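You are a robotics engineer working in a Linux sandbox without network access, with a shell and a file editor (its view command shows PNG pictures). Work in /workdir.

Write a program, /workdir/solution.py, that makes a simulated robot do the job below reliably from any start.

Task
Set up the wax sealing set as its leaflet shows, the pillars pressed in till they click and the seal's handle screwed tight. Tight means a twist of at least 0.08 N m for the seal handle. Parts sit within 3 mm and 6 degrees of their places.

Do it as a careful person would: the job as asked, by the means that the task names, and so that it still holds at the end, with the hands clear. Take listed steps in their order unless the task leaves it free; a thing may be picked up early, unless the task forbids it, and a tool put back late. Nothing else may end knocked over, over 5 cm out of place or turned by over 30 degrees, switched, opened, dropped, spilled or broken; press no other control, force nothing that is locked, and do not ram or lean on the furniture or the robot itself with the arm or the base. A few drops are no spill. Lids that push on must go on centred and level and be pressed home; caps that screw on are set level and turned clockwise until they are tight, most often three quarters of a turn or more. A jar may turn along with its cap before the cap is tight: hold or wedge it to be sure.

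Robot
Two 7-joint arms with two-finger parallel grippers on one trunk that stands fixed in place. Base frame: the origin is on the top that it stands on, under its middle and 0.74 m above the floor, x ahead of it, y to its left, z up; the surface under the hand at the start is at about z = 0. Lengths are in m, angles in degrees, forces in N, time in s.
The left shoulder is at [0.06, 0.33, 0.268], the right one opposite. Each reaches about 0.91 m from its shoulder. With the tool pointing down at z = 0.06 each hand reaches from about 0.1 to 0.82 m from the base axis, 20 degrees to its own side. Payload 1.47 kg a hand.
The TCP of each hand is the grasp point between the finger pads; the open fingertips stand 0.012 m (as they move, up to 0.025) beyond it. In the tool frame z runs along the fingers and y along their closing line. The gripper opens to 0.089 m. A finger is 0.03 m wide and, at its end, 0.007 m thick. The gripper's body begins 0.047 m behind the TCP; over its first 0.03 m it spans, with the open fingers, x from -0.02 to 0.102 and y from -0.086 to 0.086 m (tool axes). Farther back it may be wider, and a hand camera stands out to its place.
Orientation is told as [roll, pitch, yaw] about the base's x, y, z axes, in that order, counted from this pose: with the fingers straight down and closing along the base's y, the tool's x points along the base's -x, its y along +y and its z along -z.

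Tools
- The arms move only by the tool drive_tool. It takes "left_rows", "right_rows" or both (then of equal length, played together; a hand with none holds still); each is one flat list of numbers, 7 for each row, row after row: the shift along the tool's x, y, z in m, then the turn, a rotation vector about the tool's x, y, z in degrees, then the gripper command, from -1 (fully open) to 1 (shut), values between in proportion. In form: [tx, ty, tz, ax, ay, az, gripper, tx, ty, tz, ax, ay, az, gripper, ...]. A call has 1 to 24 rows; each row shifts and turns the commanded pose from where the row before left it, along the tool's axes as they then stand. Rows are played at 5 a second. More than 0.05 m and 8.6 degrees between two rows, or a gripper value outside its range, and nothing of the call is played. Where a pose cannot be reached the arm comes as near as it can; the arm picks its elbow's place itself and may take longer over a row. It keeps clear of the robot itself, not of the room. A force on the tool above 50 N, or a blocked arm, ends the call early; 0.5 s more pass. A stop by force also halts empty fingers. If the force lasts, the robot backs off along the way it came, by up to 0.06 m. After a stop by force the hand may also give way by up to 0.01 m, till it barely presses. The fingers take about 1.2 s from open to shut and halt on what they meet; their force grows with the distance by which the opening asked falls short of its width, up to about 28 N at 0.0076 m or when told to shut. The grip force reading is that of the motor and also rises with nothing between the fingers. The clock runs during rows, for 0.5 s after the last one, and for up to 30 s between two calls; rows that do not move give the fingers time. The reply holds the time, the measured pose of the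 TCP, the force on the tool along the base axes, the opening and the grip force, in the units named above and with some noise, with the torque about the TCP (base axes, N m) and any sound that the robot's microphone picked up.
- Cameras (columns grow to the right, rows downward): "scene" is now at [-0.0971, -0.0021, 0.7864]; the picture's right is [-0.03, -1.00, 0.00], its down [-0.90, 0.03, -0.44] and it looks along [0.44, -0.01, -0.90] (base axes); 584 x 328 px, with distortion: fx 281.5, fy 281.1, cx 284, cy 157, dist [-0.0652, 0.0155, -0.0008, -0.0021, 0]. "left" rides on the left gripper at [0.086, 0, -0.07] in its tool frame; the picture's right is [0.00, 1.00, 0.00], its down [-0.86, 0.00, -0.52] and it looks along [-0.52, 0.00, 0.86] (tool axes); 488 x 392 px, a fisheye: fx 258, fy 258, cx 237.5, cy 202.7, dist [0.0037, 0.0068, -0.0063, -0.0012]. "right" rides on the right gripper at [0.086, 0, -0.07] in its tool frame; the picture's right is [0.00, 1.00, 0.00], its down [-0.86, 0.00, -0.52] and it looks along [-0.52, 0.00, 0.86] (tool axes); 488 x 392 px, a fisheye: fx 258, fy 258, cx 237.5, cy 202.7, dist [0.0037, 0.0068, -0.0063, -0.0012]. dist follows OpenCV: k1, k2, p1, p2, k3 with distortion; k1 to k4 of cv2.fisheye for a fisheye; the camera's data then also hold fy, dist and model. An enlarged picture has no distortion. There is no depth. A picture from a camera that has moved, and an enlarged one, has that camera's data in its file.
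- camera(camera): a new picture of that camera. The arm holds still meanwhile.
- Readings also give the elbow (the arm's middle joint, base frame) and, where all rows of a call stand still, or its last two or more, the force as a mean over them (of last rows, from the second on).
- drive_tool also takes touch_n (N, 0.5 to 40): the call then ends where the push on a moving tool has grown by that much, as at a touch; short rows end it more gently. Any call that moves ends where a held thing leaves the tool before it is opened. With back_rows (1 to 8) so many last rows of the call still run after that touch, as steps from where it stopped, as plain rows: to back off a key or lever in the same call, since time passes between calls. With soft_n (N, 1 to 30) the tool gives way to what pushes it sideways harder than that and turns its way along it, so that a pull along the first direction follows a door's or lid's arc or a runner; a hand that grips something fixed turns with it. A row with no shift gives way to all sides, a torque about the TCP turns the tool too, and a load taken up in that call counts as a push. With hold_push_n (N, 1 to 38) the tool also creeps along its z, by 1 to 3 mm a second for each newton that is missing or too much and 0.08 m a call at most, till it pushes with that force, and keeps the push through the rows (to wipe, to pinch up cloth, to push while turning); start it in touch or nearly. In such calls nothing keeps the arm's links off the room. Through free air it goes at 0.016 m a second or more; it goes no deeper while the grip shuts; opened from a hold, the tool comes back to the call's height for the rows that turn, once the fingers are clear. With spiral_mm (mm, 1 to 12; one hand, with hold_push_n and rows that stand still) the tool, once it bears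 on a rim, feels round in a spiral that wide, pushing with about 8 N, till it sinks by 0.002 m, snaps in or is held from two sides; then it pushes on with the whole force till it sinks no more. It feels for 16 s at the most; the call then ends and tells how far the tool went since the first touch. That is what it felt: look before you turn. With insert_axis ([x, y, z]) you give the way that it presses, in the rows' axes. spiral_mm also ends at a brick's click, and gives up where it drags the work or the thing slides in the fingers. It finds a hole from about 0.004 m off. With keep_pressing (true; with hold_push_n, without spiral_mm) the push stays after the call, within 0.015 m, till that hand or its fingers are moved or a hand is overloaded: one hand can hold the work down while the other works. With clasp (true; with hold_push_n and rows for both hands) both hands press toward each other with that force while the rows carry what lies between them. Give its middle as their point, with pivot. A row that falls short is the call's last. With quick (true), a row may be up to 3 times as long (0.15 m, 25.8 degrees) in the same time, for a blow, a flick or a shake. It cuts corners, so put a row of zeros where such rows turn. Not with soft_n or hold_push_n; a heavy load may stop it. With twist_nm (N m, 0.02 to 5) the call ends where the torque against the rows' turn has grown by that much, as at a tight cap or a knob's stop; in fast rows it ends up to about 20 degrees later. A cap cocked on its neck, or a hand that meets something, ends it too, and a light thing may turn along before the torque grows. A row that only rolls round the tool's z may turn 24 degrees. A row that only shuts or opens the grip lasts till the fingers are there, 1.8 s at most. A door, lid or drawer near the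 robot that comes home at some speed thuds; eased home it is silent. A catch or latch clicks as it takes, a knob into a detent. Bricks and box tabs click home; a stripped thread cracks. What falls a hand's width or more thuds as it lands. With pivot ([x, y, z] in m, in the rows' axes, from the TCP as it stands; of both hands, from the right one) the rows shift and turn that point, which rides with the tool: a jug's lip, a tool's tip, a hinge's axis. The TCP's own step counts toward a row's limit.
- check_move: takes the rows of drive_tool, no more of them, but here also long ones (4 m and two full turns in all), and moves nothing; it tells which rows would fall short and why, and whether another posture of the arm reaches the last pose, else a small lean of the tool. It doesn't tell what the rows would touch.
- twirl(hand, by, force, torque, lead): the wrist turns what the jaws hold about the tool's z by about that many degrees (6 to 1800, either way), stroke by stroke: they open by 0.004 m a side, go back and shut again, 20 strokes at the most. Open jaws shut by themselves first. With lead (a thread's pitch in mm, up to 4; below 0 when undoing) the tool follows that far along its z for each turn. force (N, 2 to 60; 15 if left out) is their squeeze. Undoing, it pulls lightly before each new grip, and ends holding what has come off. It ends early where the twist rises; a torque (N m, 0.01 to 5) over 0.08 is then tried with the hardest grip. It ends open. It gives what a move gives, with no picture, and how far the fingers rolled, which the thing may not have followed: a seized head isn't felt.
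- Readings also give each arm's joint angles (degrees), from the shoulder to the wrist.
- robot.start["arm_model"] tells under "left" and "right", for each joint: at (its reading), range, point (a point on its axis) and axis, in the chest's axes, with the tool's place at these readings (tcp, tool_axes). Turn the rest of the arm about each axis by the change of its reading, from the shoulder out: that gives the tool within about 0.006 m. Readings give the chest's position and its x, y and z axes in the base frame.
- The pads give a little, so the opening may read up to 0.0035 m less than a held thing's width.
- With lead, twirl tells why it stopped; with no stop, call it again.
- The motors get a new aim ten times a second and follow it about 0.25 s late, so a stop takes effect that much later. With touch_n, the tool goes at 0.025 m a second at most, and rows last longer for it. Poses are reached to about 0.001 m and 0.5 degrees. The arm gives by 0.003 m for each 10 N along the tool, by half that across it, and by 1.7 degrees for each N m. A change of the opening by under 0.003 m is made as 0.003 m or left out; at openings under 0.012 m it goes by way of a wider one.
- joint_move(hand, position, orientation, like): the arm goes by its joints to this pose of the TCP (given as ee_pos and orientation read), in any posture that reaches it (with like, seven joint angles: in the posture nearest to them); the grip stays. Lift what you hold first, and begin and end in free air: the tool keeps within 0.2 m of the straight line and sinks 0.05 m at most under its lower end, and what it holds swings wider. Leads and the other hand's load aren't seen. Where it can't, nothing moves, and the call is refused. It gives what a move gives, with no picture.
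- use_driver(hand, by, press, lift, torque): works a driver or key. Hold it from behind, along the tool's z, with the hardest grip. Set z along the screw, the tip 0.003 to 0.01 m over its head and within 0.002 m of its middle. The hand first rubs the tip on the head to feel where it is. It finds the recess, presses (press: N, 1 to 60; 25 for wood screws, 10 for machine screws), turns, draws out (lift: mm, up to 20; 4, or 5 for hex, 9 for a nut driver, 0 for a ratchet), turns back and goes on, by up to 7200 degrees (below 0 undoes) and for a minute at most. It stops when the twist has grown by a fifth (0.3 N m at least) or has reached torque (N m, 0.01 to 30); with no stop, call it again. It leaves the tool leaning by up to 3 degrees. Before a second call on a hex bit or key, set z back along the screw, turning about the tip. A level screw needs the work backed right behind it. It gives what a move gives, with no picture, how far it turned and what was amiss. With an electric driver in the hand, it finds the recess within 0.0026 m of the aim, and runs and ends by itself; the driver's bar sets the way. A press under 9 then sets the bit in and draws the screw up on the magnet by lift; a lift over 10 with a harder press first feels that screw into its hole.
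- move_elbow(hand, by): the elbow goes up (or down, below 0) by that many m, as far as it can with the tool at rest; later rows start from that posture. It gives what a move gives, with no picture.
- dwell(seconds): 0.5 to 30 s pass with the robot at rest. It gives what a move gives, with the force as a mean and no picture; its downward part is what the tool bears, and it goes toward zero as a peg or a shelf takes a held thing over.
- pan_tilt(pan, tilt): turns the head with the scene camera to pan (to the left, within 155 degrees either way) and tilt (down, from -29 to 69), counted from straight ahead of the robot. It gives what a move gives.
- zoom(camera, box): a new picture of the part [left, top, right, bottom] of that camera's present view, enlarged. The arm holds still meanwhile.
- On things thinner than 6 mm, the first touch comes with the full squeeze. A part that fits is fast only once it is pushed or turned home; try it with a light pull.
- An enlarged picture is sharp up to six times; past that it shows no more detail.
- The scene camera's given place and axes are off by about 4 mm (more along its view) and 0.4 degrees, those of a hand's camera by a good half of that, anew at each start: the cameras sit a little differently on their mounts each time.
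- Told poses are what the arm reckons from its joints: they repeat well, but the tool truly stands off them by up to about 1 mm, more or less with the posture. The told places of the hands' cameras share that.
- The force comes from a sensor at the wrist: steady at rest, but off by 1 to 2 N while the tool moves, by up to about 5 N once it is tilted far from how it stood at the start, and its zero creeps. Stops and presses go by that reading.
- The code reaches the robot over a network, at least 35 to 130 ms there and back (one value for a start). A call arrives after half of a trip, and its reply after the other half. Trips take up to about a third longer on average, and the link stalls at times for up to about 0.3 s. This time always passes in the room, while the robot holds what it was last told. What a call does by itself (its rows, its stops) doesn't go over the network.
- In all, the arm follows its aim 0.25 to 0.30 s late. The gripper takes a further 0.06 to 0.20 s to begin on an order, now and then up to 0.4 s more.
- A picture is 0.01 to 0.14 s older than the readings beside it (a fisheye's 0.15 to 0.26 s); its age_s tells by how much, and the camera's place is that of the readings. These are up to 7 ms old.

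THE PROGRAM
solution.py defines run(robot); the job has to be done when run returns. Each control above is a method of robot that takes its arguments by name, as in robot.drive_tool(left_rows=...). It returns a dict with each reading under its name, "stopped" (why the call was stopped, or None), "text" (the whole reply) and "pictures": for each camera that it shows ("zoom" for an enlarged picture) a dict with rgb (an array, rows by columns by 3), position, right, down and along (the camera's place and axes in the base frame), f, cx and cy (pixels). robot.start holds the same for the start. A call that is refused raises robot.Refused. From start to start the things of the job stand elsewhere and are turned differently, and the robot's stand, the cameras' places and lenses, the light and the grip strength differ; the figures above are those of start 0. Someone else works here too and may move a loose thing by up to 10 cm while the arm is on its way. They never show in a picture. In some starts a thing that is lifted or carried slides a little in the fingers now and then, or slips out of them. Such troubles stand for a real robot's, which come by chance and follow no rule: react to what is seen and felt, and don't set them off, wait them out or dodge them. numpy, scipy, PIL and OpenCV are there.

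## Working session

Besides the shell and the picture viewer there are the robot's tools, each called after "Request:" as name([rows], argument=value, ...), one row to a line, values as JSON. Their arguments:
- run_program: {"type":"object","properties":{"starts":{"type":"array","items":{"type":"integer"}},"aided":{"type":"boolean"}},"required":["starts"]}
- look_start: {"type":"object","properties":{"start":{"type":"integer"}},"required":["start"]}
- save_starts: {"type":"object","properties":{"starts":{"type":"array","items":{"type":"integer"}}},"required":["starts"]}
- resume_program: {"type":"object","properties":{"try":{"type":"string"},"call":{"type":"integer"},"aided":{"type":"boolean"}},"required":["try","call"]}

Start 0 reads:
time_s: 0.0
left_ee_pos: [0.3928, 0.2456, 0.3055]
left_orientation: [0.0, -0.1, 0.1]
left_wrist_force: [0.0, 0.0, 0.0]
left_ft_torque: [0.0, 0.0, 0.0]
left_grip_width: 0.0889
left_gripper_force: 0.1
left_joint angles: [66.1, -36.7, -38.9, 128.5, -22.4, 82.2, -143.6]
left_elbow: [0.032, 0.4739, 0.5269]
right_ee_pos: [0.3878, -0.0542, 0.2903]
right_orientation: [-0.1, 0.0, 0.1]
right_wrist_force: [0.0, 0.0, 0.0]
right_ft_torque: [0.0, 0.0, 0.0]
right_grip_width: 0.0889
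right_gripper_force: 0.1
right_joint angles: [36.4, -9.8, 3.4, 117.1, 0.5, 72.6, -140.4]
right_elbow: [0.06, -0.3261, 0.5661]
chest position: [0.0001, 0.0001, 0.2679]
chest axes: [[1.0, 0.0004, 0.0], [-0.0004, 1.0, 0.0], [0.0, 0.0, 1.0]]
head pan, tilt: [-1.9, 63.6]
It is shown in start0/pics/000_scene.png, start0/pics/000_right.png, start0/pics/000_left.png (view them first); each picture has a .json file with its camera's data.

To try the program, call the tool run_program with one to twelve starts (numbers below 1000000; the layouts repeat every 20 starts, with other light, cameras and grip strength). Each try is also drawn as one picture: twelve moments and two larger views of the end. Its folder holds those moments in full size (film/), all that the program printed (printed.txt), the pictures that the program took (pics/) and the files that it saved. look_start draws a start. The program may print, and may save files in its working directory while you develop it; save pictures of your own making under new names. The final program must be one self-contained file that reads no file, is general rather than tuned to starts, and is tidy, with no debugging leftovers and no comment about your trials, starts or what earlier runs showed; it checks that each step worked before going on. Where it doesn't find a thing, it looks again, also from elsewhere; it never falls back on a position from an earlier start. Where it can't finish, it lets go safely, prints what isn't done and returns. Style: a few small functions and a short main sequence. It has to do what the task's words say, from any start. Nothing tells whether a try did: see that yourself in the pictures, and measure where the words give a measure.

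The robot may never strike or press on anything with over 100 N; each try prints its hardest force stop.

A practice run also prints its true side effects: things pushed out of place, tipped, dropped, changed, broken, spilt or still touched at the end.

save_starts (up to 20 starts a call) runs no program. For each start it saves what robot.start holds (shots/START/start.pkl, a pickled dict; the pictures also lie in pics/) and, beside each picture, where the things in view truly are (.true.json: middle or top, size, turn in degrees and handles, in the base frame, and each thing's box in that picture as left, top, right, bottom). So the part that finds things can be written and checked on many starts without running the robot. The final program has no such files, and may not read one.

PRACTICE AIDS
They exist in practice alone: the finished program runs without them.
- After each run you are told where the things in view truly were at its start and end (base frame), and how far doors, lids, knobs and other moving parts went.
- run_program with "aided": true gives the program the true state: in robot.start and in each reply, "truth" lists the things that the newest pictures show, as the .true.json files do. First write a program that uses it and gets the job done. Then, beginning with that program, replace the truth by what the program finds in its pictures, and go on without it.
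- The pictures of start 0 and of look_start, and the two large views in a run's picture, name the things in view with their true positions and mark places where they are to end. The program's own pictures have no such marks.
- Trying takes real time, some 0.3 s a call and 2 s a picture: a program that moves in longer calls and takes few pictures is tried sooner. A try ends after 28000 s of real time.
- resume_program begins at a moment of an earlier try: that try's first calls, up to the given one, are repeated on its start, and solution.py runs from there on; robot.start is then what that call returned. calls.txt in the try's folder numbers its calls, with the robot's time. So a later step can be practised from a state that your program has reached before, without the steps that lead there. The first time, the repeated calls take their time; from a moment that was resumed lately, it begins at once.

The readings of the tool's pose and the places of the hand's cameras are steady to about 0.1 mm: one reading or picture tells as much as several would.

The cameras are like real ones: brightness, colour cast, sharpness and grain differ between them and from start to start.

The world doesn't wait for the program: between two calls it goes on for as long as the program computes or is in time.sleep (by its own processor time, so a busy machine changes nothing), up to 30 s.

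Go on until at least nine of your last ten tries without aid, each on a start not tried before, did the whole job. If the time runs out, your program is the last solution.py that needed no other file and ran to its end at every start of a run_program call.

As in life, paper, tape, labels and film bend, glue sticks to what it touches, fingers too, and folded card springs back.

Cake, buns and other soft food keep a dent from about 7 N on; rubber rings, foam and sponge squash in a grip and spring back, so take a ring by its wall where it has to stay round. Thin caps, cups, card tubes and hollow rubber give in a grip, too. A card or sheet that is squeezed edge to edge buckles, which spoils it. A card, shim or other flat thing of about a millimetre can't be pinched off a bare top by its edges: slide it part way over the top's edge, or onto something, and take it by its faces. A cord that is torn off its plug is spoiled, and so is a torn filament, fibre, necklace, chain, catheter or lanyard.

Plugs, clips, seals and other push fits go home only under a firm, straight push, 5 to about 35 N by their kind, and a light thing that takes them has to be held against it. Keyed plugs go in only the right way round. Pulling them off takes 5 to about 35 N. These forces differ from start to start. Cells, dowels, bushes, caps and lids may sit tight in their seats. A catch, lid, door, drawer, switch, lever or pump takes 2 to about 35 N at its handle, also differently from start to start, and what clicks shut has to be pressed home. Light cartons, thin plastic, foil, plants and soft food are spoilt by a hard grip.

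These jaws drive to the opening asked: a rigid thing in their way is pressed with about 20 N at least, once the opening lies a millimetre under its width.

```bash
cd /workdir; ls -laR . | head -50; cat start0/pics/*.json; nproc; free -g; python3 -c "import sys,cv2,scipy,numpy; print(sys.version, cv2.__version__, scipy.__version__, numpy.__version__)"
```

```text
.:
total 16
drwxr-xr-x  4 agent agent 4096 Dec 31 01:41 .
drwxr-xr-x 22 root  root  4096 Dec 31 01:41 ..
drwxr-xr-x  2 agent agent 4096 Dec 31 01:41 pics
drwxr-xr-x  3 agent agent 4096 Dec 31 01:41 start0

./pics:
total 8
drwxr-xr-x 2 agent agent 4096 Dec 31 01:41 .
drwxr-xr-x 4 agent agent 4096 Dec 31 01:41 ..

./start0:
total 12
drwxr-xr-x 3 agent agent 4096 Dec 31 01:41 .
drwxr-xr-x 4 agent agent 4096 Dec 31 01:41 ..
drwxr-xr-x 2 agent agent 4096 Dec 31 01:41 pics

./start0/pics:
total 836
drwxr-xr-x 2 agent agent   4096 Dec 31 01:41 .
drwxr-xr-x 3 agent agent   4096 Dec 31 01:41 ..
-rw-r--r-- 1 agent agent    272 Jan  1  1970 000_left.json
-rw-r--r-- 1 agent agent 290784 Jan  1  1970 000_left.png
-rw-r--r-- 1 agent agent    273 Jan  1  1970 000_right.json
-rw-r--r-- 1 agent agent 257876 Jan  1  1970 000_right.png
-rw-r--r-- 1 agent agent    280 Jan  1  1970 000_scene.json
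-rw-r--r-- 1 agent agent 284553 Jan  1  1970 000_scene.png
{"position": [0.3071, 0.245, 0.3771], "right": [-0.0008, 1.0, -0.0001], "down": [0.8544, 0.0008, 0.5196], "along": [0.5196, 0.0003, -0.8544], "f": 258.0, "cx": 237.5, "cy": 202.7, "fy": 258.0, "dist": [0.0037, 0.0068, -0.0063, -0.0012], "model": "fisheye", "age_s": 0.177}{"position": [0.3022, -0.0554, 0.3603], "right": [-0.0003, 1.0, -0.0013], "down": [0.8553, 0.001, 0.5181], "along": [0.5181, -0.001, -0.8553], "f": 258.0, "cx": 237.5, "cy": 202.7, "fy": 258.0, "dist": [0.0037, 0.0068, -0.0063, -0.0012], "model": "fisheye", "age_s": 0.199}{"position": [-0.0971, -0.0021, 0.7864], "right": [-0.0323, -0.9995, 0.0], "down": [-0.8956, 0.029, -0.4439], "along": [0.4436, -0.0144, -0.8961], "f": 281.5, "cx": 284.0, "cy": 157.0, "fy": 281.1, "dist": [-0.0652, 0.0155, -0.0008, -0.0021, 0], "model": "radial", "age_s": 0.042}2
               total        used        free      shared  buff/cache   available
Mem:               3           0           3           0           0           3
Swap:              0           0           0
3.13.15 (main, Aug  5 2026, 12:25:43) [GCC 15.3.0] 4.12.0 1.16.1 2.3.5
```

View /workdir/start0/pics/000_scene.png

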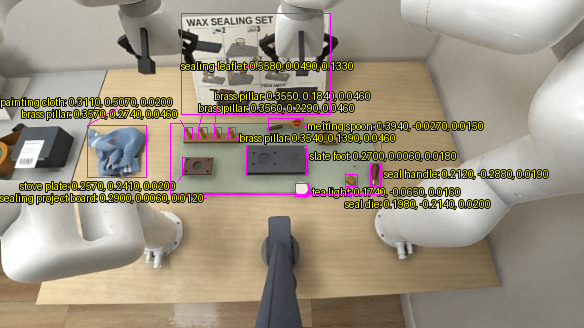

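View /workdir/start0/pics/000_right.png

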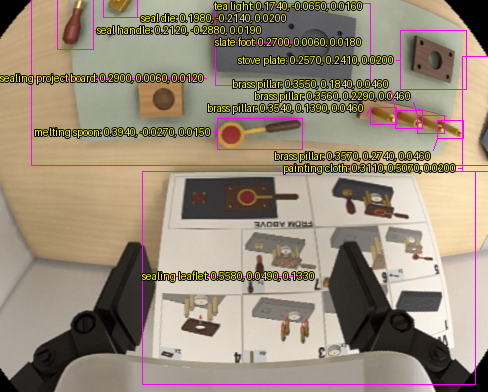

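View /workdir/start0/pics/000_left.png

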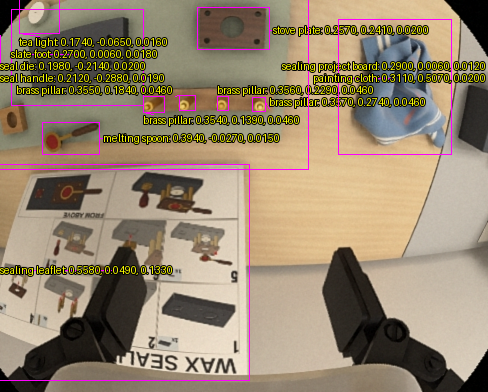

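Request:
save_starts(starts=[0,1,2,3,4,5,6,7,8,9,10,11,12,13,14,15,16,17,18,19])

```text
shots/0: start.pkl, pics/000_scene.true.json, pics/000_right.true.json, pics/000_left.true.json
shots/1: start.pkl, pics/000_scene.true.json, pics/000_right.true.json, pics/000_left.true.json
shots/2: start.pkl, pics/000_scene.true.json, pics/000_right.true.json, pics/000_left.true.json
shots/3: start.pkl, pics/000_scene.true.json, pics/000_right.true.json, pics/000_left.true.json
shots/4: start.pkl, pics/000_scene.true.json, pics/000_right.true.json, pics/000_left.true.json
shots/5: start.pkl, pics/000_scene.true.json, pics/000_right.true.json, pics/000_left.true.json
shots/6: start.pkl, pics/000_scene.true.json, pics/000_right.true.json, pics/000_left.true.json
shots/7: start.pkl, pics/000_scene.true.json, pics/000_right.true.json, pics/000_left.true.json
shots/8: start.pkl, pics/000_scene.true.json, pics/000_right.true.json, pics/000_left.true.json
shots/9: start.pkl, pics/000_scene.true.json, pics/000_right.true.json, pics/000_left.true.json
shots/10: start.pkl, pics/000_scene.true.json, pics/000_right.true.json, pics/000_left.true.json
shots/11: start.pkl, pics/000_scene.true.json, pics/000_right.true.json, pics/000_left.true.json
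shots/12: start.pkl, pics/000_scene.true.json, pics/000_right.true.json, pics/000_left.true.json
shots/13: start.pkl, pics/000_scene.true.json, pics/000_right.true.json, pics/000_left.true.json
shots/14: start.pkl, pics/000_scene.true.json, pics/000_right.true.json, pics/000_left.true.json
shots/15: start.pkl, pics/000_scene.true.json, pics/000_right.true.json, pics/000_left.true.json
shots/16: start.pkl, pics/000_scene.true.json, pics/000_right.true.json, pics/000_left.true.json
shots/17: start.pkl, pics/000_scene.true.json, pics/000_right.true.json, pics/000_left.true.json
shots/18: start.pkl, pics/000_scene.true.json, pics/000_right.true.json, pics/000_left.true.json
shots/19: start.pkl, pics/000_scene.true.json, pics/000_right.true.json, pics/000_left.true.json
```

```bash
cd /workdir; ls shots shots/0 shots/0/pics; cat shots/0/pics/000_scene.true.json; python3 -c "
import pickle
s=pickle.load(open('shots/0/start.pkl','rb'))
for k,v in s.items():
    if k!='pictures': print(k, repr(v))
print({k:{kk:(vv.shape if hasattr(vv,'shape') and kk=='rgb' else vv) for kk,vv in v.items()} for k,v in s['pictures'].items()})
"
```

```text
shots:
0
1
10
11
12
13
14
15
16
17
18
19
2
3
4
5
6
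7
8
9

shots/0:
pics
start.pkl

shots/0/pics:
000_left.json
000_left.png
000_left.true.json
000_right.json
000_right.png
000_right.true.json
000_scene.json
000_scene.png
000_scene.true.json
{"time_s": 0.0, "things": [{"name": "slate foot", "centre": [0.27, 0.006, 0.018], "size": [0.176, 0.09, 0.02], "yaw": -92.0, "tilt": 0, "foot_top_z": [0.008, 0.028], "box": [246, 145, 306, 175]}, {"name": "tea light", "centre": [0.174, -0.065, 0.016], "size": [0.038, 0.038, 0.016], "yaw": 78.0, "tilt": 0, "foot_top_z": [0.008, 0.024], "box": [295, 183, 308, 196]}, {"name": "stove plate", "centre": [0.257, 0.241, 0.02], "size": [0.084, 0.056, 0.008], "yaw": -92.0, "tilt": 0, "foot_top_z": [0.016, 0.024], "box": [182, 157, 213, 175]}, {"name": "melting spoon", "centre": [0.394, -0.027, 0.015], "size": [0.116, 0.037, 0.019], "yaw": 100.0, "tilt": 4, "foot_top_z": [0.001, 0.029], "box": [268, 118, 303, 131]}, {"name": "seal die", "centre": [0.198, -0.214, 0.02], "size": [0.024, 0.024, 0.023], "yaw": -129.0, "tilt": 0, "foot_top_z": [0.008, 0.031], "box": [345, 174, 357, 186]}, {"name": "brass pillar", "centre": [0.357, 0.274, 0.046], "size": [0.012, 0.012, 0.062], "yaw": -92.0, "tilt": 0, "foot_top_z": [0.015, 0.077], "box": [184, 127, 192, 139]}, {"name": "brass pillar", "centre": [0.356, 0.229, 0.046], "size": [0.012, 0.012, 0.062], "yaw": -92.0, "tilt": 0, "foot_top_z": [0.015, 0.077], "box": [198, 127, 207, 139]}, {"name": "brass pillar", "centre": [0.355, 0.184, 0.046], "size": [0.012, 0.012, 0.062], "yaw": -92.0, "tilt": 0, "foot_top_z": [0.015, 0.077], "box": [214, 127, 221, 139]}, {"name": "brass pillar", "centre": [0.354, 0.139, 0.046], "size": [0.012, 0.012, 0.062], "yaw": -92.0, "tilt": 0, "foot_top_z": [0.015, 0.077], "box": [228, 127, 235, 139]}, {"name": "seal handle", "centre":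 [0.212, -0.288, 0.019], "size": [0.025, 0.025, 0.066], "yaw": 165.0, "tilt": 83, "foot_top_z": [0.003, 0.036], "box": [370, 163, 380, 186]}, {"name": "sealing leaflet", "centre": [0.558, 0.049, 0.133], "size": [0.42, 0.193, 0.265], "yaw": -89.0, "tilt": 0, "foot_top_z": [0.0, 0.265], "box": [181, 13, 330, 114]}, {"name": "sealing project board", "centre": [0.29, 0.006, 0.012], "size": [0.62, 0.24, 0.024], "yaw": -92.0, "tilt": 0, "foot_top_z": [0.0, 0.024], "box": [170, 123, 381, 194]}, {"name": "painting cloth", "centre": [0.311, 0.507, 0.02], "corners": [[0.238, 0.545, 0.009], [0.252, 0.426, 0.007], [0.377, 0.427, 0.007], [0.405, 0.613, 0.018]], "top_z": 0.055, "own_corners": [[0.293, 0.504, 0.001], [0.252, 0.426, 0.007], [0.356, 0.477, 0.001], [0.405, 0.613, 0.018]], "lies_open": 0.29, "box": [87, 125, 146, 177]}]}stopped None
text 'time_s: 0.0\nleft_ee_pos: [0.3928, 0.2456, 0.3055]\nleft_orientation: [0.0, -0.1, 0.1]\nleft_wrist_force: [0.0, 0.0, 0.0]\nleft_ft_torque: [0.0, 0.0, 0.0]\nleft_grip_width: 0.0889\nleft_gripper_force: 0.1\nleft_joint angles: [66.1, -36.7, -38.9, 128.5, -22.4, 82.2, -143.6]\nleft_elbow: [0.032, 0.4739, 0.5269]\nright_ee_pos: [0.3878, -0.0542, 0.2903]\nright_orientation: [-0.1, 0.0, 0.1]\nright_wrist_force: [0.0, 0.0, 0.0]\nright_ft_torque: [0.0, 0.0, 0.0]\nright_grip_width: 0.0889\nright_gripper_force: 0.1\nright_joint angles: [36.4, -9.8, 3.4, 117.1, 0.5, 72.6, -140.4]\nright_elbow: [0.06, -0.3261, 0.5661]\nchest position: [0.0001, 0.0001, 0.2679]\nchest axes: [[1.0, 0.0004, 0.0], [-0.0004, 1.0, 0.0], [0.0, 0.0, 1.0]]\nhead pan, tilt: [-1.9, 63.6]'
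time_s 0.0
left_ee_pos [0.3928, 0.2456, 0.3055]
left_orientation [0.0, -0.1, 0.1]
left_wrist_force [0.0, 0.0, 0.0]
left_ft_torque [0.0, 0.0, 0.0]
left_grip_width 0.0889
left_gripper_force 0.1
left_joint angles [66.1, -36.7, -38.9, 128.5, -22.4, 82.2, -143.6]
left_elbow [0.032, 0.4739, 0.5269]
right_ee_pos [0.3878, -0.0542, 0.2903]
right_orientation [-0.1, 0.0, 0.1]
right_wrist_force [0.0, 0.0, 0.0]
right_ft_torque [0.0, 0.0, 0.0]
right_grip_width 0.0889
right_gripper_force 0.1
right_joint angles [36.4, -9.8, 3.4, 117.1, 0.5, 72.6, -140.4]
right_elbow [0.06, -0.3261, 0.5661]
chest position [0.0001, 0.0001, 0.2679]
chest axes [[1.0, 0.0004, 0.0], [-0.0004, 1.0, 0.0], [0.0, 0.0, 1.0]]
head pan, tilt [-1.9, 63.6]
arm_model {'left': {'at': [66.14, -36.72, -38.95, 128.47, -22.37, 82.17, -143.58], 'range': [[-175.0, 175.0], [-116.0, 118.0], [-175.0, 175.0], [-3.0, 181.0], [-175.0, 175.0], [-95.0, 178.0], [-175.0, 175.0]], 'point': [[0.06, 0.33, 0.0], [0.06, 0.33, 0.0], [-0.0109, 0.4902, 0.2349], [0.0326, 0.4736, 0.2593], [0.3311, 0.2904, 0.2842], [0.3311, 0.2904, 0.2842], [0.3925, 0.2453, 0.1874]], 'axis': [[0.0, 0.0, -1.0], [0.9145, 0.4045, 0.0], [0.2419, -0.5467, -0.8016], [0.5074, 0.7755, -0.3758], [-0.798, 0.5874, 0.1347], [0.5929, 0.8052, 0.0014], [-0.002, -0.0002, 1.0]], 'slides': [False, False, False, False, False, False, False], 'tcp': [0.3928, 0.2454, 0.0376], 'tool_axes': [[-1.0, -0.001, -0.002], [-0.001, 1.0, 0.0002], [0.002, 0.0002, -1.0]]}, 'right': {'at': [36.44, -9.75, 3.37, 117.14, 0.54, 72.63, -140.45], 'range': [[-175.0, 175.0], [-116.0, 118.0], [-175.0, 175.0], [-3.0, 181.0], [-175.0, 175.0], [-95.0, 178.0], [-175.0, 175.0]], 'point': [[0.06, -0.33, 0.0], [0.06, -0.33, 0.0], [0.0201, -0.3595, 0.2888], [0.0598, -0.3263, 0.2977], [0.329, -0.1027, 0.2692], [0.329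, -0.1027, 0.2692], [0.3876, -0.0544, 0.1722]], 'axis': [[0.0, 0.0, 1.0], [-0.5939, 0.8045, 0.0], [-0.1363, -0.1006, 0.9856], [-0.6395, 0.7687, -0.01], [0.7355, 0.608, -0.2991], [-0.6374, 0.7705, -0.001], [0.0002, -0.0011, -1.0]], 'slides': [False, False, False, False, False, False, False], 'tcp': [0.3877, -0.0545, 0.0224], 'tool_axes': [[-1.0, -0.0007, -0.0002], [-0.0007, 1.0, -0.0011], [0.0002, -0.0011, -1.0]]}}
{'scene': {'position': array([-0.0971, -0.0021,  0.7864]), 'right': array([-0.0323, -0.9995,  0.    ]), 'down': array([-0.8956,  0.029 , -0.4439]), 'along': array([ 0.4436, -0.0144, -0.8961]), 'f': 281.5, 'cx': 284.0, 'cy': 157.0, 'fy': 281.1, 'dist': array([-0.0652,  0.0155, -0.0008, -0.0021,  0.    ]), 'model': 'radial', 'age_s': 0.042, 'rgb': (328, 584, 3)}, 'right': {'position': array([ 0.3022, -0.0554,  0.3603]), 'right': array([-3.0e-04,  1.0e+00, -1.3e-03]), 'down': array([0.8553, 0.001 , 0.5181]), 'along': array([ 0.5181, -0.001 , -0.8553]), 'f': 258.0, 'cx': 237.5, 'cy': 202.7, 'fy': 258.0, 'dist': array([ 0.0037,  0.0068, -0.0063, -0.0012]), 'model': 'fisheye', 'age_s': 0.199, 'rgb': (392, 488, 3)}, 'left': {'position': array([0.3071, 0.245 , 0.3771]), 'right': array([-8.e-04,  1.e+00, -1.e-04]), 'down': array([8.544e-01, 8.000e-04, 5.196e-01]), 'along': array([ 5.196e-01,  3.000e-04, -8.544e-01]), 'f': 258.0, 'cx': 237.5, 'cy': 202.7, 'fy': 258.0, 'dist': array([ 0.0037,  0.0068, -0.0063, -0.0012]), 'model': 'fisheye', 'age_s': 0.177, 'rgb': (392, 488, 3)}}
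```

```bash
cd /workdir; mkdir -p dev; cat > dev/mont.py <<'E'
import sys
from PIL import Image
def mont(files, out, cols, scale=1.0, crop=None):
    ims=[Image.open(f).convert('RGB') for f in files]
    if crop: ims=[i.crop(crop) for i in ims]
    w=max(i.width for i in ims); h=max(i.height for i in ims)
    w=int(w*scale); h=int(h*scale)
    rows=(len(ims)+cols-1)//cols
    M=Image.new('RGB',(w*cols,h*rows))
    for k,i in enumerate(ims):
        M.paste(i.resize((int(i.width*scale),int(i.height*scale)),Image.LANCZOS),((k%cols)*w,(k//cols)*h))
    M.save(out)
if __name__=='__main__':
    mont(sys.argv[4:],sys.argv[1],int(sys.argv[2]),float(sys.argv[3]))
E
python3 -c "
import sys; sys.path.insert(0,'dev')
from mont import mont
mont([f'shots/{i}/pics/000_scene.png' for i in range(20)],'dev/m.png',4,1.3,(110,0,470,240))
"
python3 - <<'E'
import json
for i in range(20):
    t=json.load(open(f'/workdir/shots/{i}/pics/000_scene.true.json'))
    print('---',i)
    for th in t['things']:
        print('  ',th['name'],th['centre'],th.get('size'),th.get('yaw'),th.get('tilt'))
E
```

```text
--- 0
   slate foot [0.27, 0.006, 0.018] [0.176, 0.09, 0.02] -92.0 0
   tea light [0.174, -0.065, 0.016] [0.038, 0.038, 0.016] 78.0 0
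   stove plate [0.257, 0.241, 0.02] [0.084, 0.056, 0.008] -92.0 0
   melting spoon [0.394, -0.027, 0.015] [0.116, 0.037, 0.019] 100.0 4
   seal die [0.198, -0.214, 0.02] [0.024, 0.024, 0.023] -129.0 0
   brass pillar [0.357, 0.274, 0.046] [0.012, 0.012, 0.062] -92.0 0
   brass pillar [0.356, 0.229, 0.046] [0.012, 0.012, 0.062] -92.0 0
   brass pillar [0.355, 0.184, 0.046] [0.012, 0.012, 0.062] -92.0 0
   brass pillar [0.354, 0.139, 0.046] [0.012, 0.012, 0.062] -92.0 0
   seal handle [0.212, -0.288, 0.019] [0.025, 0.025, 0.066] 165.0 83
   sealing leaflet [0.558, 0.049, 0.133] [0.42, 0.193, 0.265] -89.0 0
   sealing project board [0.29, 0.006, 0.012] [0.62, 0.24, 0.024] -92.0 0
   painting cloth [0.311, 0.507, 0.02] None None None
--- 1
   slate foot [0.312, -0.04, 0.018] [0.176, 0.09, 0.02] 83.0 0
   tea light [0.207, -0.002, 0.016] [0.038, 0.038, 0.016] -116.0 0
   stove plate [0.206, 0.187, 0.02] [0.084, 0.056, 0.008] -89.0 0
   melting spoon [0.312, -0.246, 0.023] [0.116, 0.037, 0.019] -89.0 0
   seal die [0.164, -0.288, 0.02] [0.024, 0.024, 0.023] -121.0 0
   brass pillar [0.305, 0.224, 0.046] [0.012, 0.012, 0.062] -89.0 0
   brass pillar [0.306, 0.179, 0.046] [0.012, 0.012, 0.062] -89.0 0
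   brass pillar [0.306, 0.134, 0.046] [0.012, 0.012, 0.062] -89.0 0
   brass pillar [0.307, 0.089, 0.046] [0.012, 0.012, 0.062] -89.0 0
   seal handle [0.271, -0.364, 0.015] [0.025, 0.025, 0.066] -32.0 96
   sealing leaflet [0.513, 0.015, 0.133] [0.42, 0.193, 0.265] -88.0 0
   sealing project board [0.249, -0.047, 0.012] [0.62, 0.24, 0.024] -89.0 0
   painting cloth [0.261, 0.457, 0.02] None None None
--- 2
   slate foot [0.303, 0.017, 0.018] [0.176, 0.09, 0.02] 141.0 0
   tea light [0.162, -0.035, 0.013] [0.038, 0.038, 0.016] -47.0 17
   stove plate [0.254, 0.26, 0.02] [0.084, 0.056, 0.008] -90.0 0
   melting spoon [0.338, -0.187, 0.015] [0.116, 0.037, 0.019] -46.0 4
   seal die [0.312, -0.301, 0.015] [0.024, 0.024, 0.023] -153.0 22
   brass pillar [0.354, 0.296, 0.046] [0.012, 0.012, 0.062] -90.0 0
   brass pillar [0.354, 0.251, 0.046] [0.012, 0.012, 0.062] -90.0 0
   brass pillar [0.354, 0.206, 0.046] [0.012, 0.012, 0.062] -90.0 0
   brass pillar [0.354, 0.161, 0.046] [0.012, 0.012, 0.062] -90.0 0
   seal handle [0.219, -0.201, 0.019] [0.025, 0.025, 0.066] -29.0 83
   sealing leaflet [0.534, 0.008, 0.133] [0.42, 0.193, 0.265] -92.0 0
   sealing project board [0.294, 0.026, 0.012] [0.62, 0.24, 0.024] -90.0 0
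   painting cloth [0.311, 0.507, 0.02] None None None
--- 3
   slate foot [0.271, -0.022, 0.018] [0.176, 0.09, 0.02] -92.0 0
   tea light [0.274, 0.302, 0.012] [0.038, 0.038, 0.016] -178.0 14
   stove plate [0.204, 0.21, 0.02] [0.084, 0.056, 0.008] -90.0 0
   melting spoon [0.336, -0.219, 0.015] [0.116, 0.037, 0.019] 72.0 4
   seal die [0.133, -0.134, 0.02] [0.024, 0.024, 0.023] -143.0 0
   brass pillar [0.304, 0.246, 0.046] [0.012, 0.012, 0.062] -90.0 0
   brass pillar [0.304, 0.201, 0.046] [0.012, 0.012, 0.062] -90.0 0
   brass pillar [0.304, 0.156, 0.046] [0.012, 0.012, 0.062] -90.0 0
   brass pillar [0.304, 0.111, 0.046] [0.012, 0.012, 0.062] -90.0 0
   seal handle [0.202, -0.16, 0.019] [0.025, 0.025, 0.066] 124.0 83
   sealing leaflet [0.503, -0.109, 0.133] [0.42, 0.193, 0.265] -87.0 0
   painting cloth [0.261, 0.457, 0.02] None None None
   sealing project board [0.244, -0.024, 0.012] [0.62, 0.24, 0.024] -90.0 0
--- 4
   slate foot [0.288, 0.031, 0.018] [0.176, 0.09, 0.02] -77.0 0
   tea light [0.398, 0.253, 0.016] [0.038, 0.038, 0.016] -165.0 0
   stove plate [0.254, 0.26, 0.02] [0.084, 0.056, 0.008] -90.0 0
   melting spoon [0.392, -0.172, 0.015] [0.116, 0.037, 0.019] 95.0 4
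   seal die [0.219, -0.227, 0.02] [0.024, 0.024, 0.023] 114.0 0
   brass pillar [0.354, 0.296, 0.046] [0.012, 0.012, 0.062] -90.0 0
   brass pillar [0.354, 0.251, 0.046] [0.012, 0.012, 0.062] -90.0 0
   brass pillar [0.354, 0.206, 0.046] [0.012, 0.012, 0.062] -90.0 0
   brass pillar [0.354, 0.161, 0.046] [0.012, 0.012, 0.062] -90.0 0
   seal handle [0.166, -0.06, 0.015] [0.025, 0.025, 0.066] -120.0 96
   sealing leaflet [0.539, -0.058, 0.133] [0.42, 0.193, 0.265] -93.0 0
   painting cloth [0.311, 0.507, 0.02] None None None
   sealing project board [0.294, 0.026, 0.012] [0.62, 0.24, 0.024] -90.0 0
   label feeder [0.325, 0.732, 0.038] [0.12, 0.118, 0.075] -90.0 0
   address label [0.287, 0.732, 0.075] [0.06, 0.09, 0.0] -90.0 0
--- 5
   slate foot [0.288, 0.094, 0.018] [0.176, 0.09, 0.02] -9.0 0
   tea light [0.234, 0.197, 0.016] [0.038, 0.038, 0.016] -85.0 0
   stove plate [0.254, 0.31, 0.02] [0.084, 0.056, 0.008] -90.0 0
   melting spoon [0.374, -0.134, 0.015] [0.116, 0.037, 0.019] 170.0 4
   seal die [0.204, -0.096, 0.02] [0.024, 0.024, 0.023] -9.0 0
   brass pillar [0.354, 0.346, 0.046] [0.012, 0.012, 0.062] -90.0 0
   brass pillar [0.354, 0.301, 0.046] [0.012, 0.012, 0.062] -90.0 0
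   brass pillar [0.354, 0.256, 0.046] [0.012, 0.012, 0.062] -90.0 0
   brass pillar [0.354, 0.211, 0.046] [0.012, 0.012, 0.062] -90.0 0
   seal handle [0.18, -0.041, 0.019] [0.025, 0.025, 0.066] -89.0 83
   sealing leaflet [0.548, 0.063, 0.133] [0.42, 0.193, 0.265] -90.0 0
   painting cloth [0.311, 0.557, 0.02] None None None
   sealing project board [0.294, 0.076, 0.012] [0.62, 0.24, 0.024] -90.0 0
   address label [0.287, 0.782, 0.075] [0.06, 0.09, 0.0] -90.0 0
   label feeder [0.325, 0.782, 0.038] [0.12, 0.118, 0.075] -90.0 0
--- 6
   slate foot [0.272, -0.008, 0.018] [0.176, 0.09, 0.02] 90.0 0
   tea light [0.244, 0.158, 0.016] [0.038, 0.038, 0.016] -90.0 0
   stove plate [0.243, 0.252, 0.02] [0.084, 0.056, 0.008] -90.0 0
   melting spoon [0.352, -0.182, 0.026] [0.116, 0.037, 0.019] -161.0 11
   seal die [0.33, -0.287, 0.02] [0.024, 0.024, 0.023] 57.0 0
   brass pillar [0.343, 0.289, 0.046] [0.012, 0.012, 0.062] -90.0 0
   brass pillar [0.343, 0.244, 0.046] [0.012, 0.012, 0.062] -90.0 0
   brass pillar [0.343, 0.199, 0.046] [0.012, 0.012, 0.062] -90.0 0
   brass pillar [0.344, 0.154, 0.046] [0.012, 0.012, 0.062] -90.0 0
   seal handle [0.2, -0.207, 0.019] [0.025, 0.025, 0.066] 177.0 83
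   sealing leaflet [0.548, -0.042, 0.133] [0.42, 0.193, 0.265] -94.0 0
   sealing project board [0.284, 0.018, 0.012] [0.62, 0.24, 0.024] -90.0 0
   painting cloth [0.311, 0.507, 0.02] None None None
--- 7
   slate foot [0.359, -0.031, 0.018] [0.176, 0.09, 0.02] 76.0 0
   tea light [0.35, 0.285, 0.014] [0.038, 0.038, 0.016] -93.0 22
   stove plate [0.25, 0.201, 0.02] [0.084, 0.056, 0.008] -89.0 0
   melting spoon [0.359, -0.231, 0.023] [0.116, 0.037, 0.019] -89.0 0
   seal die [0.205, -0.322, 0.02] [0.024, 0.024, 0.023] -153.0 0
   brass pillar [0.349, 0.239, 0.046] [0.012, 0.012, 0.062] -89.0 0
   brass pillar [0.35, 0.194, 0.046] [0.012, 0.012, 0.062] -89.0 0
   brass pillar [0.351, 0.149, 0.046] [0.012, 0.012, 0.062] -89.0 0
   brass pillar [0.352, 0.104, 0.046] [0.012, 0.012, 0.062] -89.0 0
   seal handle [0.317, -0.345, 0.017] [0.025, 0.025, 0.066] -47.0 72
   sealing leaflet [0.537, 0.021, 0.133] [0.42, 0.193, 0.265] -91.0 0
   sealing project board [0.295, -0.032, 0.012] [0.62, 0.24, 0.024] -89.0 0
   painting cloth [0.311, 0.457, 0.02] None None None
--- 8
   slate foot [0.324, -0.024, 0.018] [0.176, 0.09, 0.02] -90.0 0
   tea light [0.312, 0.298, 0.013] [0.038, 0.038, 0.016] -151.0 17
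   stove plate [0.304, 0.21, 0.02] [0.084, 0.056, 0.008] -90.0 0
   melting spoon [0.404, -0.224, 0.023] [0.116, 0.037, 0.019] -90.0 0
   seal die [0.211, -0.11, 0.016] [0.024, 0.024, 0.023] -119.0 26
   brass pillar [0.404, 0.246, 0.046] [0.012, 0.012, 0.062] -90.0 0
   brass pillar [0.404, 0.201, 0.046] [0.012, 0.012, 0.062] -90.0 0
   brass pillar [0.404, 0.156, 0.046] [0.012, 0.012, 0.062] -90.0 0
   brass pillar [0.404, 0.111, 0.046] [0.012, 0.012, 0.062] -90.0 0
   seal handle [0.289, -0.412, 0.011] [0.025, 0.025, 0.066] -124.0 83
   address label [0.337, 0.682, 0.075] [0.06, 0.09, 0.0] -90.0 0
   label feeder [0.375, 0.682, 0.038] [0.12, 0.118, 0.075] -90.0 0
   sealing leaflet [0.591, -0.049, 0.133] [0.42, 0.193, 0.265] -90.0 0
   teal tape gun [0.308, 0.821, 0.029] [0.307, 0.125, 0.058] 2.0 0
   sealing project board [0.344, -0.024, 0.012] [0.62, 0.24, 0.024] -90.0 0
   painting cloth [0.361, 0.457, 0.02] None None None
--- 9
   slate foot [0.297, -0.146, 0.018] [0.176, 0.09, 0.02] 67.0 0
   tea light [0.108, -0.172, 0.012] [0.038, 0.038, 0.016] 127.0 14
   stove plate [0.204, 0.11, 0.02] [0.084, 0.056, 0.008] -90.0 0
   melting spoon [0.372, -0.319, 0.009] [0.116, 0.037, 0.019] -93.0 43
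   seal die [0.202, -0.318, 0.02] [0.024, 0.024, 0.023] 99.0 0
   brass pillar [0.304, 0.146, 0.046] [0.012, 0.012, 0.062] -90.0 0
   brass pillar [0.304, 0.101, 0.046] [0.012, 0.012, 0.062] -90.0 0
   brass pillar [0.304, 0.056, 0.046] [0.012, 0.012, 0.062] -90.0 0
   brass pillar [0.304, 0.011, 0.046] [0.012, 0.012, 0.062] -90.0 0
   seal handle [0.236, -0.476, 0.011] [0.025, 0.025, 0.066] 141.0 82
   sealing leaflet [0.519, -0.089, 0.133] [0.42, 0.193, 0.265] -91.0 0
   sealing project board [0.244, -0.124, 0.012] [0.62, 0.24, 0.024] -90.0 0
--- 10
   slate foot [0.326, -0.04, 0.018] [0.176, 0.09, 0.02] -88.0 0
   tea light [0.404, 0.286, 0.013] [0.038, 0.038, 0.016] -140.0 15
   stove plate [0.3, 0.193, 0.02] [0.084, 0.056, 0.008] -88.0 0
   melting spoon [0.453, 0.015, 0.015] [0.116, 0.037, 0.019] 81.0 4
   seal die [0.254, -0.187, 0.02] [0.024, 0.024, 0.023] -113.0 0
   brass pillar [0.399, 0.232, 0.046] [0.012, 0.012, 0.062] -88.0 0
   brass pillar [0.4, 0.187, 0.046] [0.012, 0.012, 0.062] -88.0 0
   brass pillar [0.401, 0.142, 0.046] [0.012, 0.012, 0.062] -88.0 0
   brass pillar [0.402, 0.097, 0.046] [0.012, 0.012, 0.062] -88.0 0
   seal handle [0.304, -0.214, 0.019] [0.025, 0.025, 0.066] -147.0 83
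   sealing leaflet [0.609, 0.023, 0.133] [0.42, 0.193, 0.265] -87.0 0
   sealing project board [0.346, -0.039, 0.012] [0.62, 0.24, 0.024] -88.0 0
   painting cloth [0.361, 0.457, 0.02] None None None
--- 11
   slate foot [0.255, -0.12, 0.018] [0.176, 0.09, 0.02] 143.0 0
   tea light [0.211, 0.049, 0.016] [0.038, 0.038, 0.016] -91.0 0
   stove plate [0.212, 0.143, 0.02] [0.084, 0.056, 0.008] -91.0 0
   melting spoon [0.306, -0.292, 0.023] [0.116, 0.037, 0.019] -91.0 0
   seal die [0.194, -0.389, 0.02] [0.024, 0.024, 0.023] -158.0 0
   brass pillar [0.313, 0.177, 0.046] [0.012, 0.012, 0.062] -91.0 0
   brass pillar [0.312, 0.132, 0.046] [0.012, 0.012, 0.062] -91.0 0
   brass pillar [0.312, 0.087, 0.046] [0.012, 0.012, 0.062] -91.0 0
   brass pillar [0.311, 0.042, 0.046] [0.012, 0.012, 0.062] -91.0 0
   seal handle [0.196, -0.297, 0.019] [0.025, 0.025, 0.066] 134.0 83
   sealing leaflet [0.505, -0.11, 0.133] [0.42, 0.193, 0.265] -91.0 0
   sealing project board [0.249, -0.092, 0.012] [0.62, 0.24, 0.024] -91.0 0
--- 12
   slate foot [0.252, -0.095, 0.018] [0.176, 0.09, 0.02] -36.0 0
   tea light [0.402, 0.226, 0.008] [0.038, 0.038, 0.016] 85.0 0
   stove plate [0.204, 0.16, 0.02] [0.084, 0.056, 0.008] -90.0 0
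   melting spoon [0.304, -0.274, 0.023] [0.116, 0.037, 0.019] -90.0 0
   seal die [0.238, -0.395, 0.016] [0.024, 0.024, 0.023] -161.0 44
   brass pillar [0.304, 0.196, 0.046] [0.012, 0.012, 0.062] -90.0 0
   brass pillar [0.304, 0.151, 0.046] [0.012, 0.012, 0.062] -90.0 0
   brass pillar [0.304, 0.106, 0.046] [0.012, 0.012, 0.062] -90.0 0
   brass pillar [0.304, 0.061, 0.046] [0.012, 0.012, 0.062] -90.0 0
   seal handle [0.168, -0.253, 0.019] [0.025, 0.025, 0.066] -117.0 83
   sealing leaflet [0.498, -0.062, 0.133] [0.42, 0.193, 0.265] -88.0 0
   sealing project board [0.244, -0.074, 0.012] [0.62, 0.24, 0.024] -90.0 0
--- 13
   slate foot [0.276, 0.06, 0.018] [0.176, 0.09, 0.02] 172.0 0
   tea light [0.2, -0.066, 0.016] [0.038, 0.038, 0.016] -45.0 0
   stove plate [0.204, 0.31, 0.02] [0.084, 0.056, 0.008] -90.0 0
   melting spoon [0.304, -0.124, 0.023] [0.116, 0.037, 0.019] -90.0 0
   seal die [0.175, -0.204, 0.02] [0.024, 0.024, 0.023] 54.0 0
   brass pillar [0.304, 0.346, 0.046] [0.012, 0.012, 0.062] -90.0 0
   brass pillar [0.304, 0.301, 0.046] [0.012, 0.012, 0.062] -90.0 0
   brass pillar [0.304, 0.256, 0.046] [0.012, 0.012, 0.062] -90.0 0
   brass pillar [0.304, 0.211, 0.046] [0.012, 0.012, 0.062] -90.0 0
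   seal handle [0.148, 0.039, 0.019] [0.025, 0.025, 0.066] -24.0 83
   sealing leaflet [0.495, 0.096, 0.133] [0.42, 0.193, 0.265] -93.0 0
   painting cloth [0.261, 0.557, 0.02] None None None
   sealing project board [0.244, 0.076, 0.012] [0.62, 0.24, 0.024] -90.0 0
--- 14
   slate foot [0.274, -0.124, 0.018] [0.176, 0.09, 0.02] -90.0 0
   tea light [0.254, 0.016, 0.016] [0.038, 0.038, 0.016] -90.0 0
   stove plate [0.254, 0.11, 0.02] [0.084, 0.056, 0.008] -90.0 0
   melting spoon [0.377, -0.151, 0.015] [0.116, 0.037, 0.019] 73.0 4
   seal die [0.193, -0.165, 0.02] [0.024, 0.024, 0.023] 55.0 0
   brass pillar [0.354, 0.146, 0.046] [0.012, 0.012, 0.062] -90.0 0
   brass pillar [0.354, 0.101, 0.046] [0.012, 0.012, 0.062] -90.0 0
   brass pillar [0.354, 0.056, 0.046] [0.012, 0.012, 0.062] -90.0 0
   brass pillar [0.354, 0.011, 0.046] [0.012, 0.012, 0.062] -90.0 0
   seal handle [0.339, -0.377, 0.019] [0.025, 0.025, 0.066] 40.0 83
   sealing leaflet [0.534, -0.174, 0.133] [0.42, 0.193, 0.265] -92.0 0
   sealing project board [0.294, -0.124, 0.012] [0.62, 0.24, 0.024] -90.0 0
   painting cloth [0.311, 0.357, 0.02] None None None
--- 15
   slate foot [0.307, 0.032, 0.018] [0.176, 0.09, 0.02] 101.0 0
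   tea light [0.177, 0.31, 0.016] [0.038, 0.038, 0.016] -89.0 0
   stove plate [0.254, 0.253, 0.02] [0.084, 0.056, 0.008] -89.0 0
   melting spoon [0.361, -0.111, 0.023] [0.116, 0.037, 0.019] 15.0 0
   seal die [0.284, -0.266, 0.02] [0.024, 0.024, 0.023] 9.0 0
   brass pillar [0.354, 0.291, 0.046] [0.012, 0.012, 0.062] -89.0 0
   brass pillar [0.355, 0.246, 0.046] [0.012, 0.012, 0.062] -89.0 0
   brass pillar [0.356, 0.201, 0.046] [0.012, 0.012, 0.062] -89.0 0
   brass pillar [0.357, 0.156, 0.046] [0.012, 0.012, 0.062] -89.0 0
   seal handle [0.38, -0.218, 0.019] [0.025, 0.025, 0.066] 90.0 83
   sealing leaflet [0.566, 0.01, 0.133] [0.42, 0.193, 0.265] -89.0 0
   painting cloth [0.311, 0.507, 0.02] None None None
   sealing project board [0.3, 0.02, 0.012] [0.62, 0.24, 0.024] -89.0 0
--- 16
   slate foot [0.263, 0.052, 0.018] [0.176, 0.09, 0.02] -21.0 0
   tea light [0.344, 0.375, 0.013] [0.038, 0.038, 0.016] 124.0 16
   stove plate [0.207, 0.287, 0.02] [0.084, 0.056, 0.008] -90.0 0
   melting spoon [0.304, -0.147, 0.023] [0.116, 0.037, 0.019] -90.0 0
   seal die [0.164, -0.247, 0.02] [0.024, 0.024, 0.023] 152.0 0
   brass pillar [0.307, 0.323, 0.046] [0.012, 0.012, 0.062] -90.0 0
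   brass pillar [0.307, 0.278, 0.046] [0.012, 0.012, 0.062] -90.0 0
   brass pillar [0.306, 0.233, 0.046] [0.012, 0.012, 0.062] -90.0 0
   brass pillar [0.306, 0.188, 0.046] [0.012, 0.012, 0.062] -90.0 0
   seal handle [0.362, -0.197, 0.017] [0.025, 0.025, 0.066] -22.0 72
   sealing leaflet [0.508, 0.068, 0.133] [0.42, 0.193, 0.265] -91.0 0
   sealing project board [0.245, 0.053, 0.012] [0.62, 0.24, 0.024] -90.0 0
   painting cloth [0.261, 0.557, 0.02] None None None
   address label [0.237, 0.782, 0.075] [0.06, 0.09, 0.0] -90.0 0
--- 17
   slate foot [0.324, -0.074, 0.018] [0.176, 0.09, 0.02] -90.0 0
   tea light [0.24, -0.142, 0.016] [0.038, 0.038, 0.016] 31.0 0
   stove plate [0.304, 0.16, 0.02] [0.084, 0.056, 0.008] -90.0 0
   melting spoon [0.436, -0.036, 0.015] [0.116, 0.037, 0.019] -99.0 4
   seal die [0.312, -0.372, 0.02] [0.024, 0.024, 0.023] -37.0 0
   brass pillar [0.404, 0.196, 0.046] [0.012, 0.012, 0.062] -90.0 0
   brass pillar [0.404, 0.151, 0.046] [0.012, 0.012, 0.062] -90.0 0
   brass pillar [0.404, 0.106, 0.046] [0.012, 0.012, 0.062] -90.0 0
   brass pillar [0.404, 0.061, 0.046] [0.012, 0.012, 0.062] -90.0 0
   seal handle [0.299, -0.195, 0.02] [0.025, 0.025, 0.066] 64.0 88
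   sealing leaflet [0.592, 0.046, 0.133] [0.42, 0.193, 0.265] -92.0 0
   sealing project board [0.344, -0.074, 0.012] [0.62, 0.24, 0.024] -90.0 0
   painting cloth [0.361, 0.407, 0.02] None None None
--- 18
   slate foot [0.292, 0.034, 0.018] [0.176, 0.09, 0.02] -178.0 0
   tea light [0.341, 0.31, 0.014] [0.038, 0.038, 0.016] -112.0 21
   stove plate [0.263, 0.231, 0.02] [0.084, 0.056, 0.008] -93.0 0
   melting spoon [0.364, -0.138, 0.015] [0.116, 0.037, 0.019] -31.0 5
   seal die [0.392, -0.253, 0.02] [0.024, 0.024, 0.023] -107.0 0
   brass pillar [0.365, 0.261, 0.046] [0.012, 0.012, 0.062] -93.0 0
   brass pillar [0.363, 0.216, 0.046] [0.012, 0.012, 0.062] -93.0 0
   brass pillar [0.36, 0.171, 0.046] [0.012, 0.012, 0.062] -93.0 0
   brass pillar [0.358, 0.126, 0.046] [0.012, 0.012, 0.062] -93.0 0
   seal handle [0.237, -0.106, 0.019] [0.025, 0.025, 0.066] -24.0 83
   sealing leaflet [0.56, 0.05, 0.133] [0.42, 0.193, 0.265] -93.0 0
   sealing project board [0.29, -0.005, 0.012] [0.62, 0.24, 0.024] -93.0 0
   painting cloth [0.311, 0.507, 0.02] None None None
--- 19
   slate foot [0.328, -0.06, 0.018] [0.176, 0.09, 0.02] 162.0 0
   tea light [0.326, 0.25, 0.008] [0.038, 0.038, 0.016] 88.0 0
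   stove plate [0.246, 0.152, 0.02] [0.084, 0.056, 0.008] -89.0 0
   melting spoon [0.326, -0.263, 0.024] [0.116, 0.037, 0.019] 105.0 8
   seal die [0.183, -0.195, 0.02] [0.024, 0.024, 0.023] 110.0 0
   brass pillar [0.345, 0.19, 0.046] [0.012, 0.012, 0.062] -89.0 0
   brass pillar [0.346, 0.145, 0.046] [0.012, 0.012, 0.062] -89.0 0
   brass pillar [0.347, 0.1, 0.046] [0.012, 0.012, 0.062] -89.0 0
   brass pillar [0.347, 0.055, 0.046] [0.012, 0.012, 0.062] -89.0 0
   seal handle [0.399, -0.31, 0.019] [0.025, 0.025, 0.066] 96.0 83
   sealing leaflet [0.56, -0.029, 0.133] [0.42, 0.193, 0.265] -92.0 0
   sealing project board [0.29, -0.081, 0.012] [0.62, 0.24, 0.024] -89.0 0
   painting cloth [0.311, 0.407, 0.02] None None None
```

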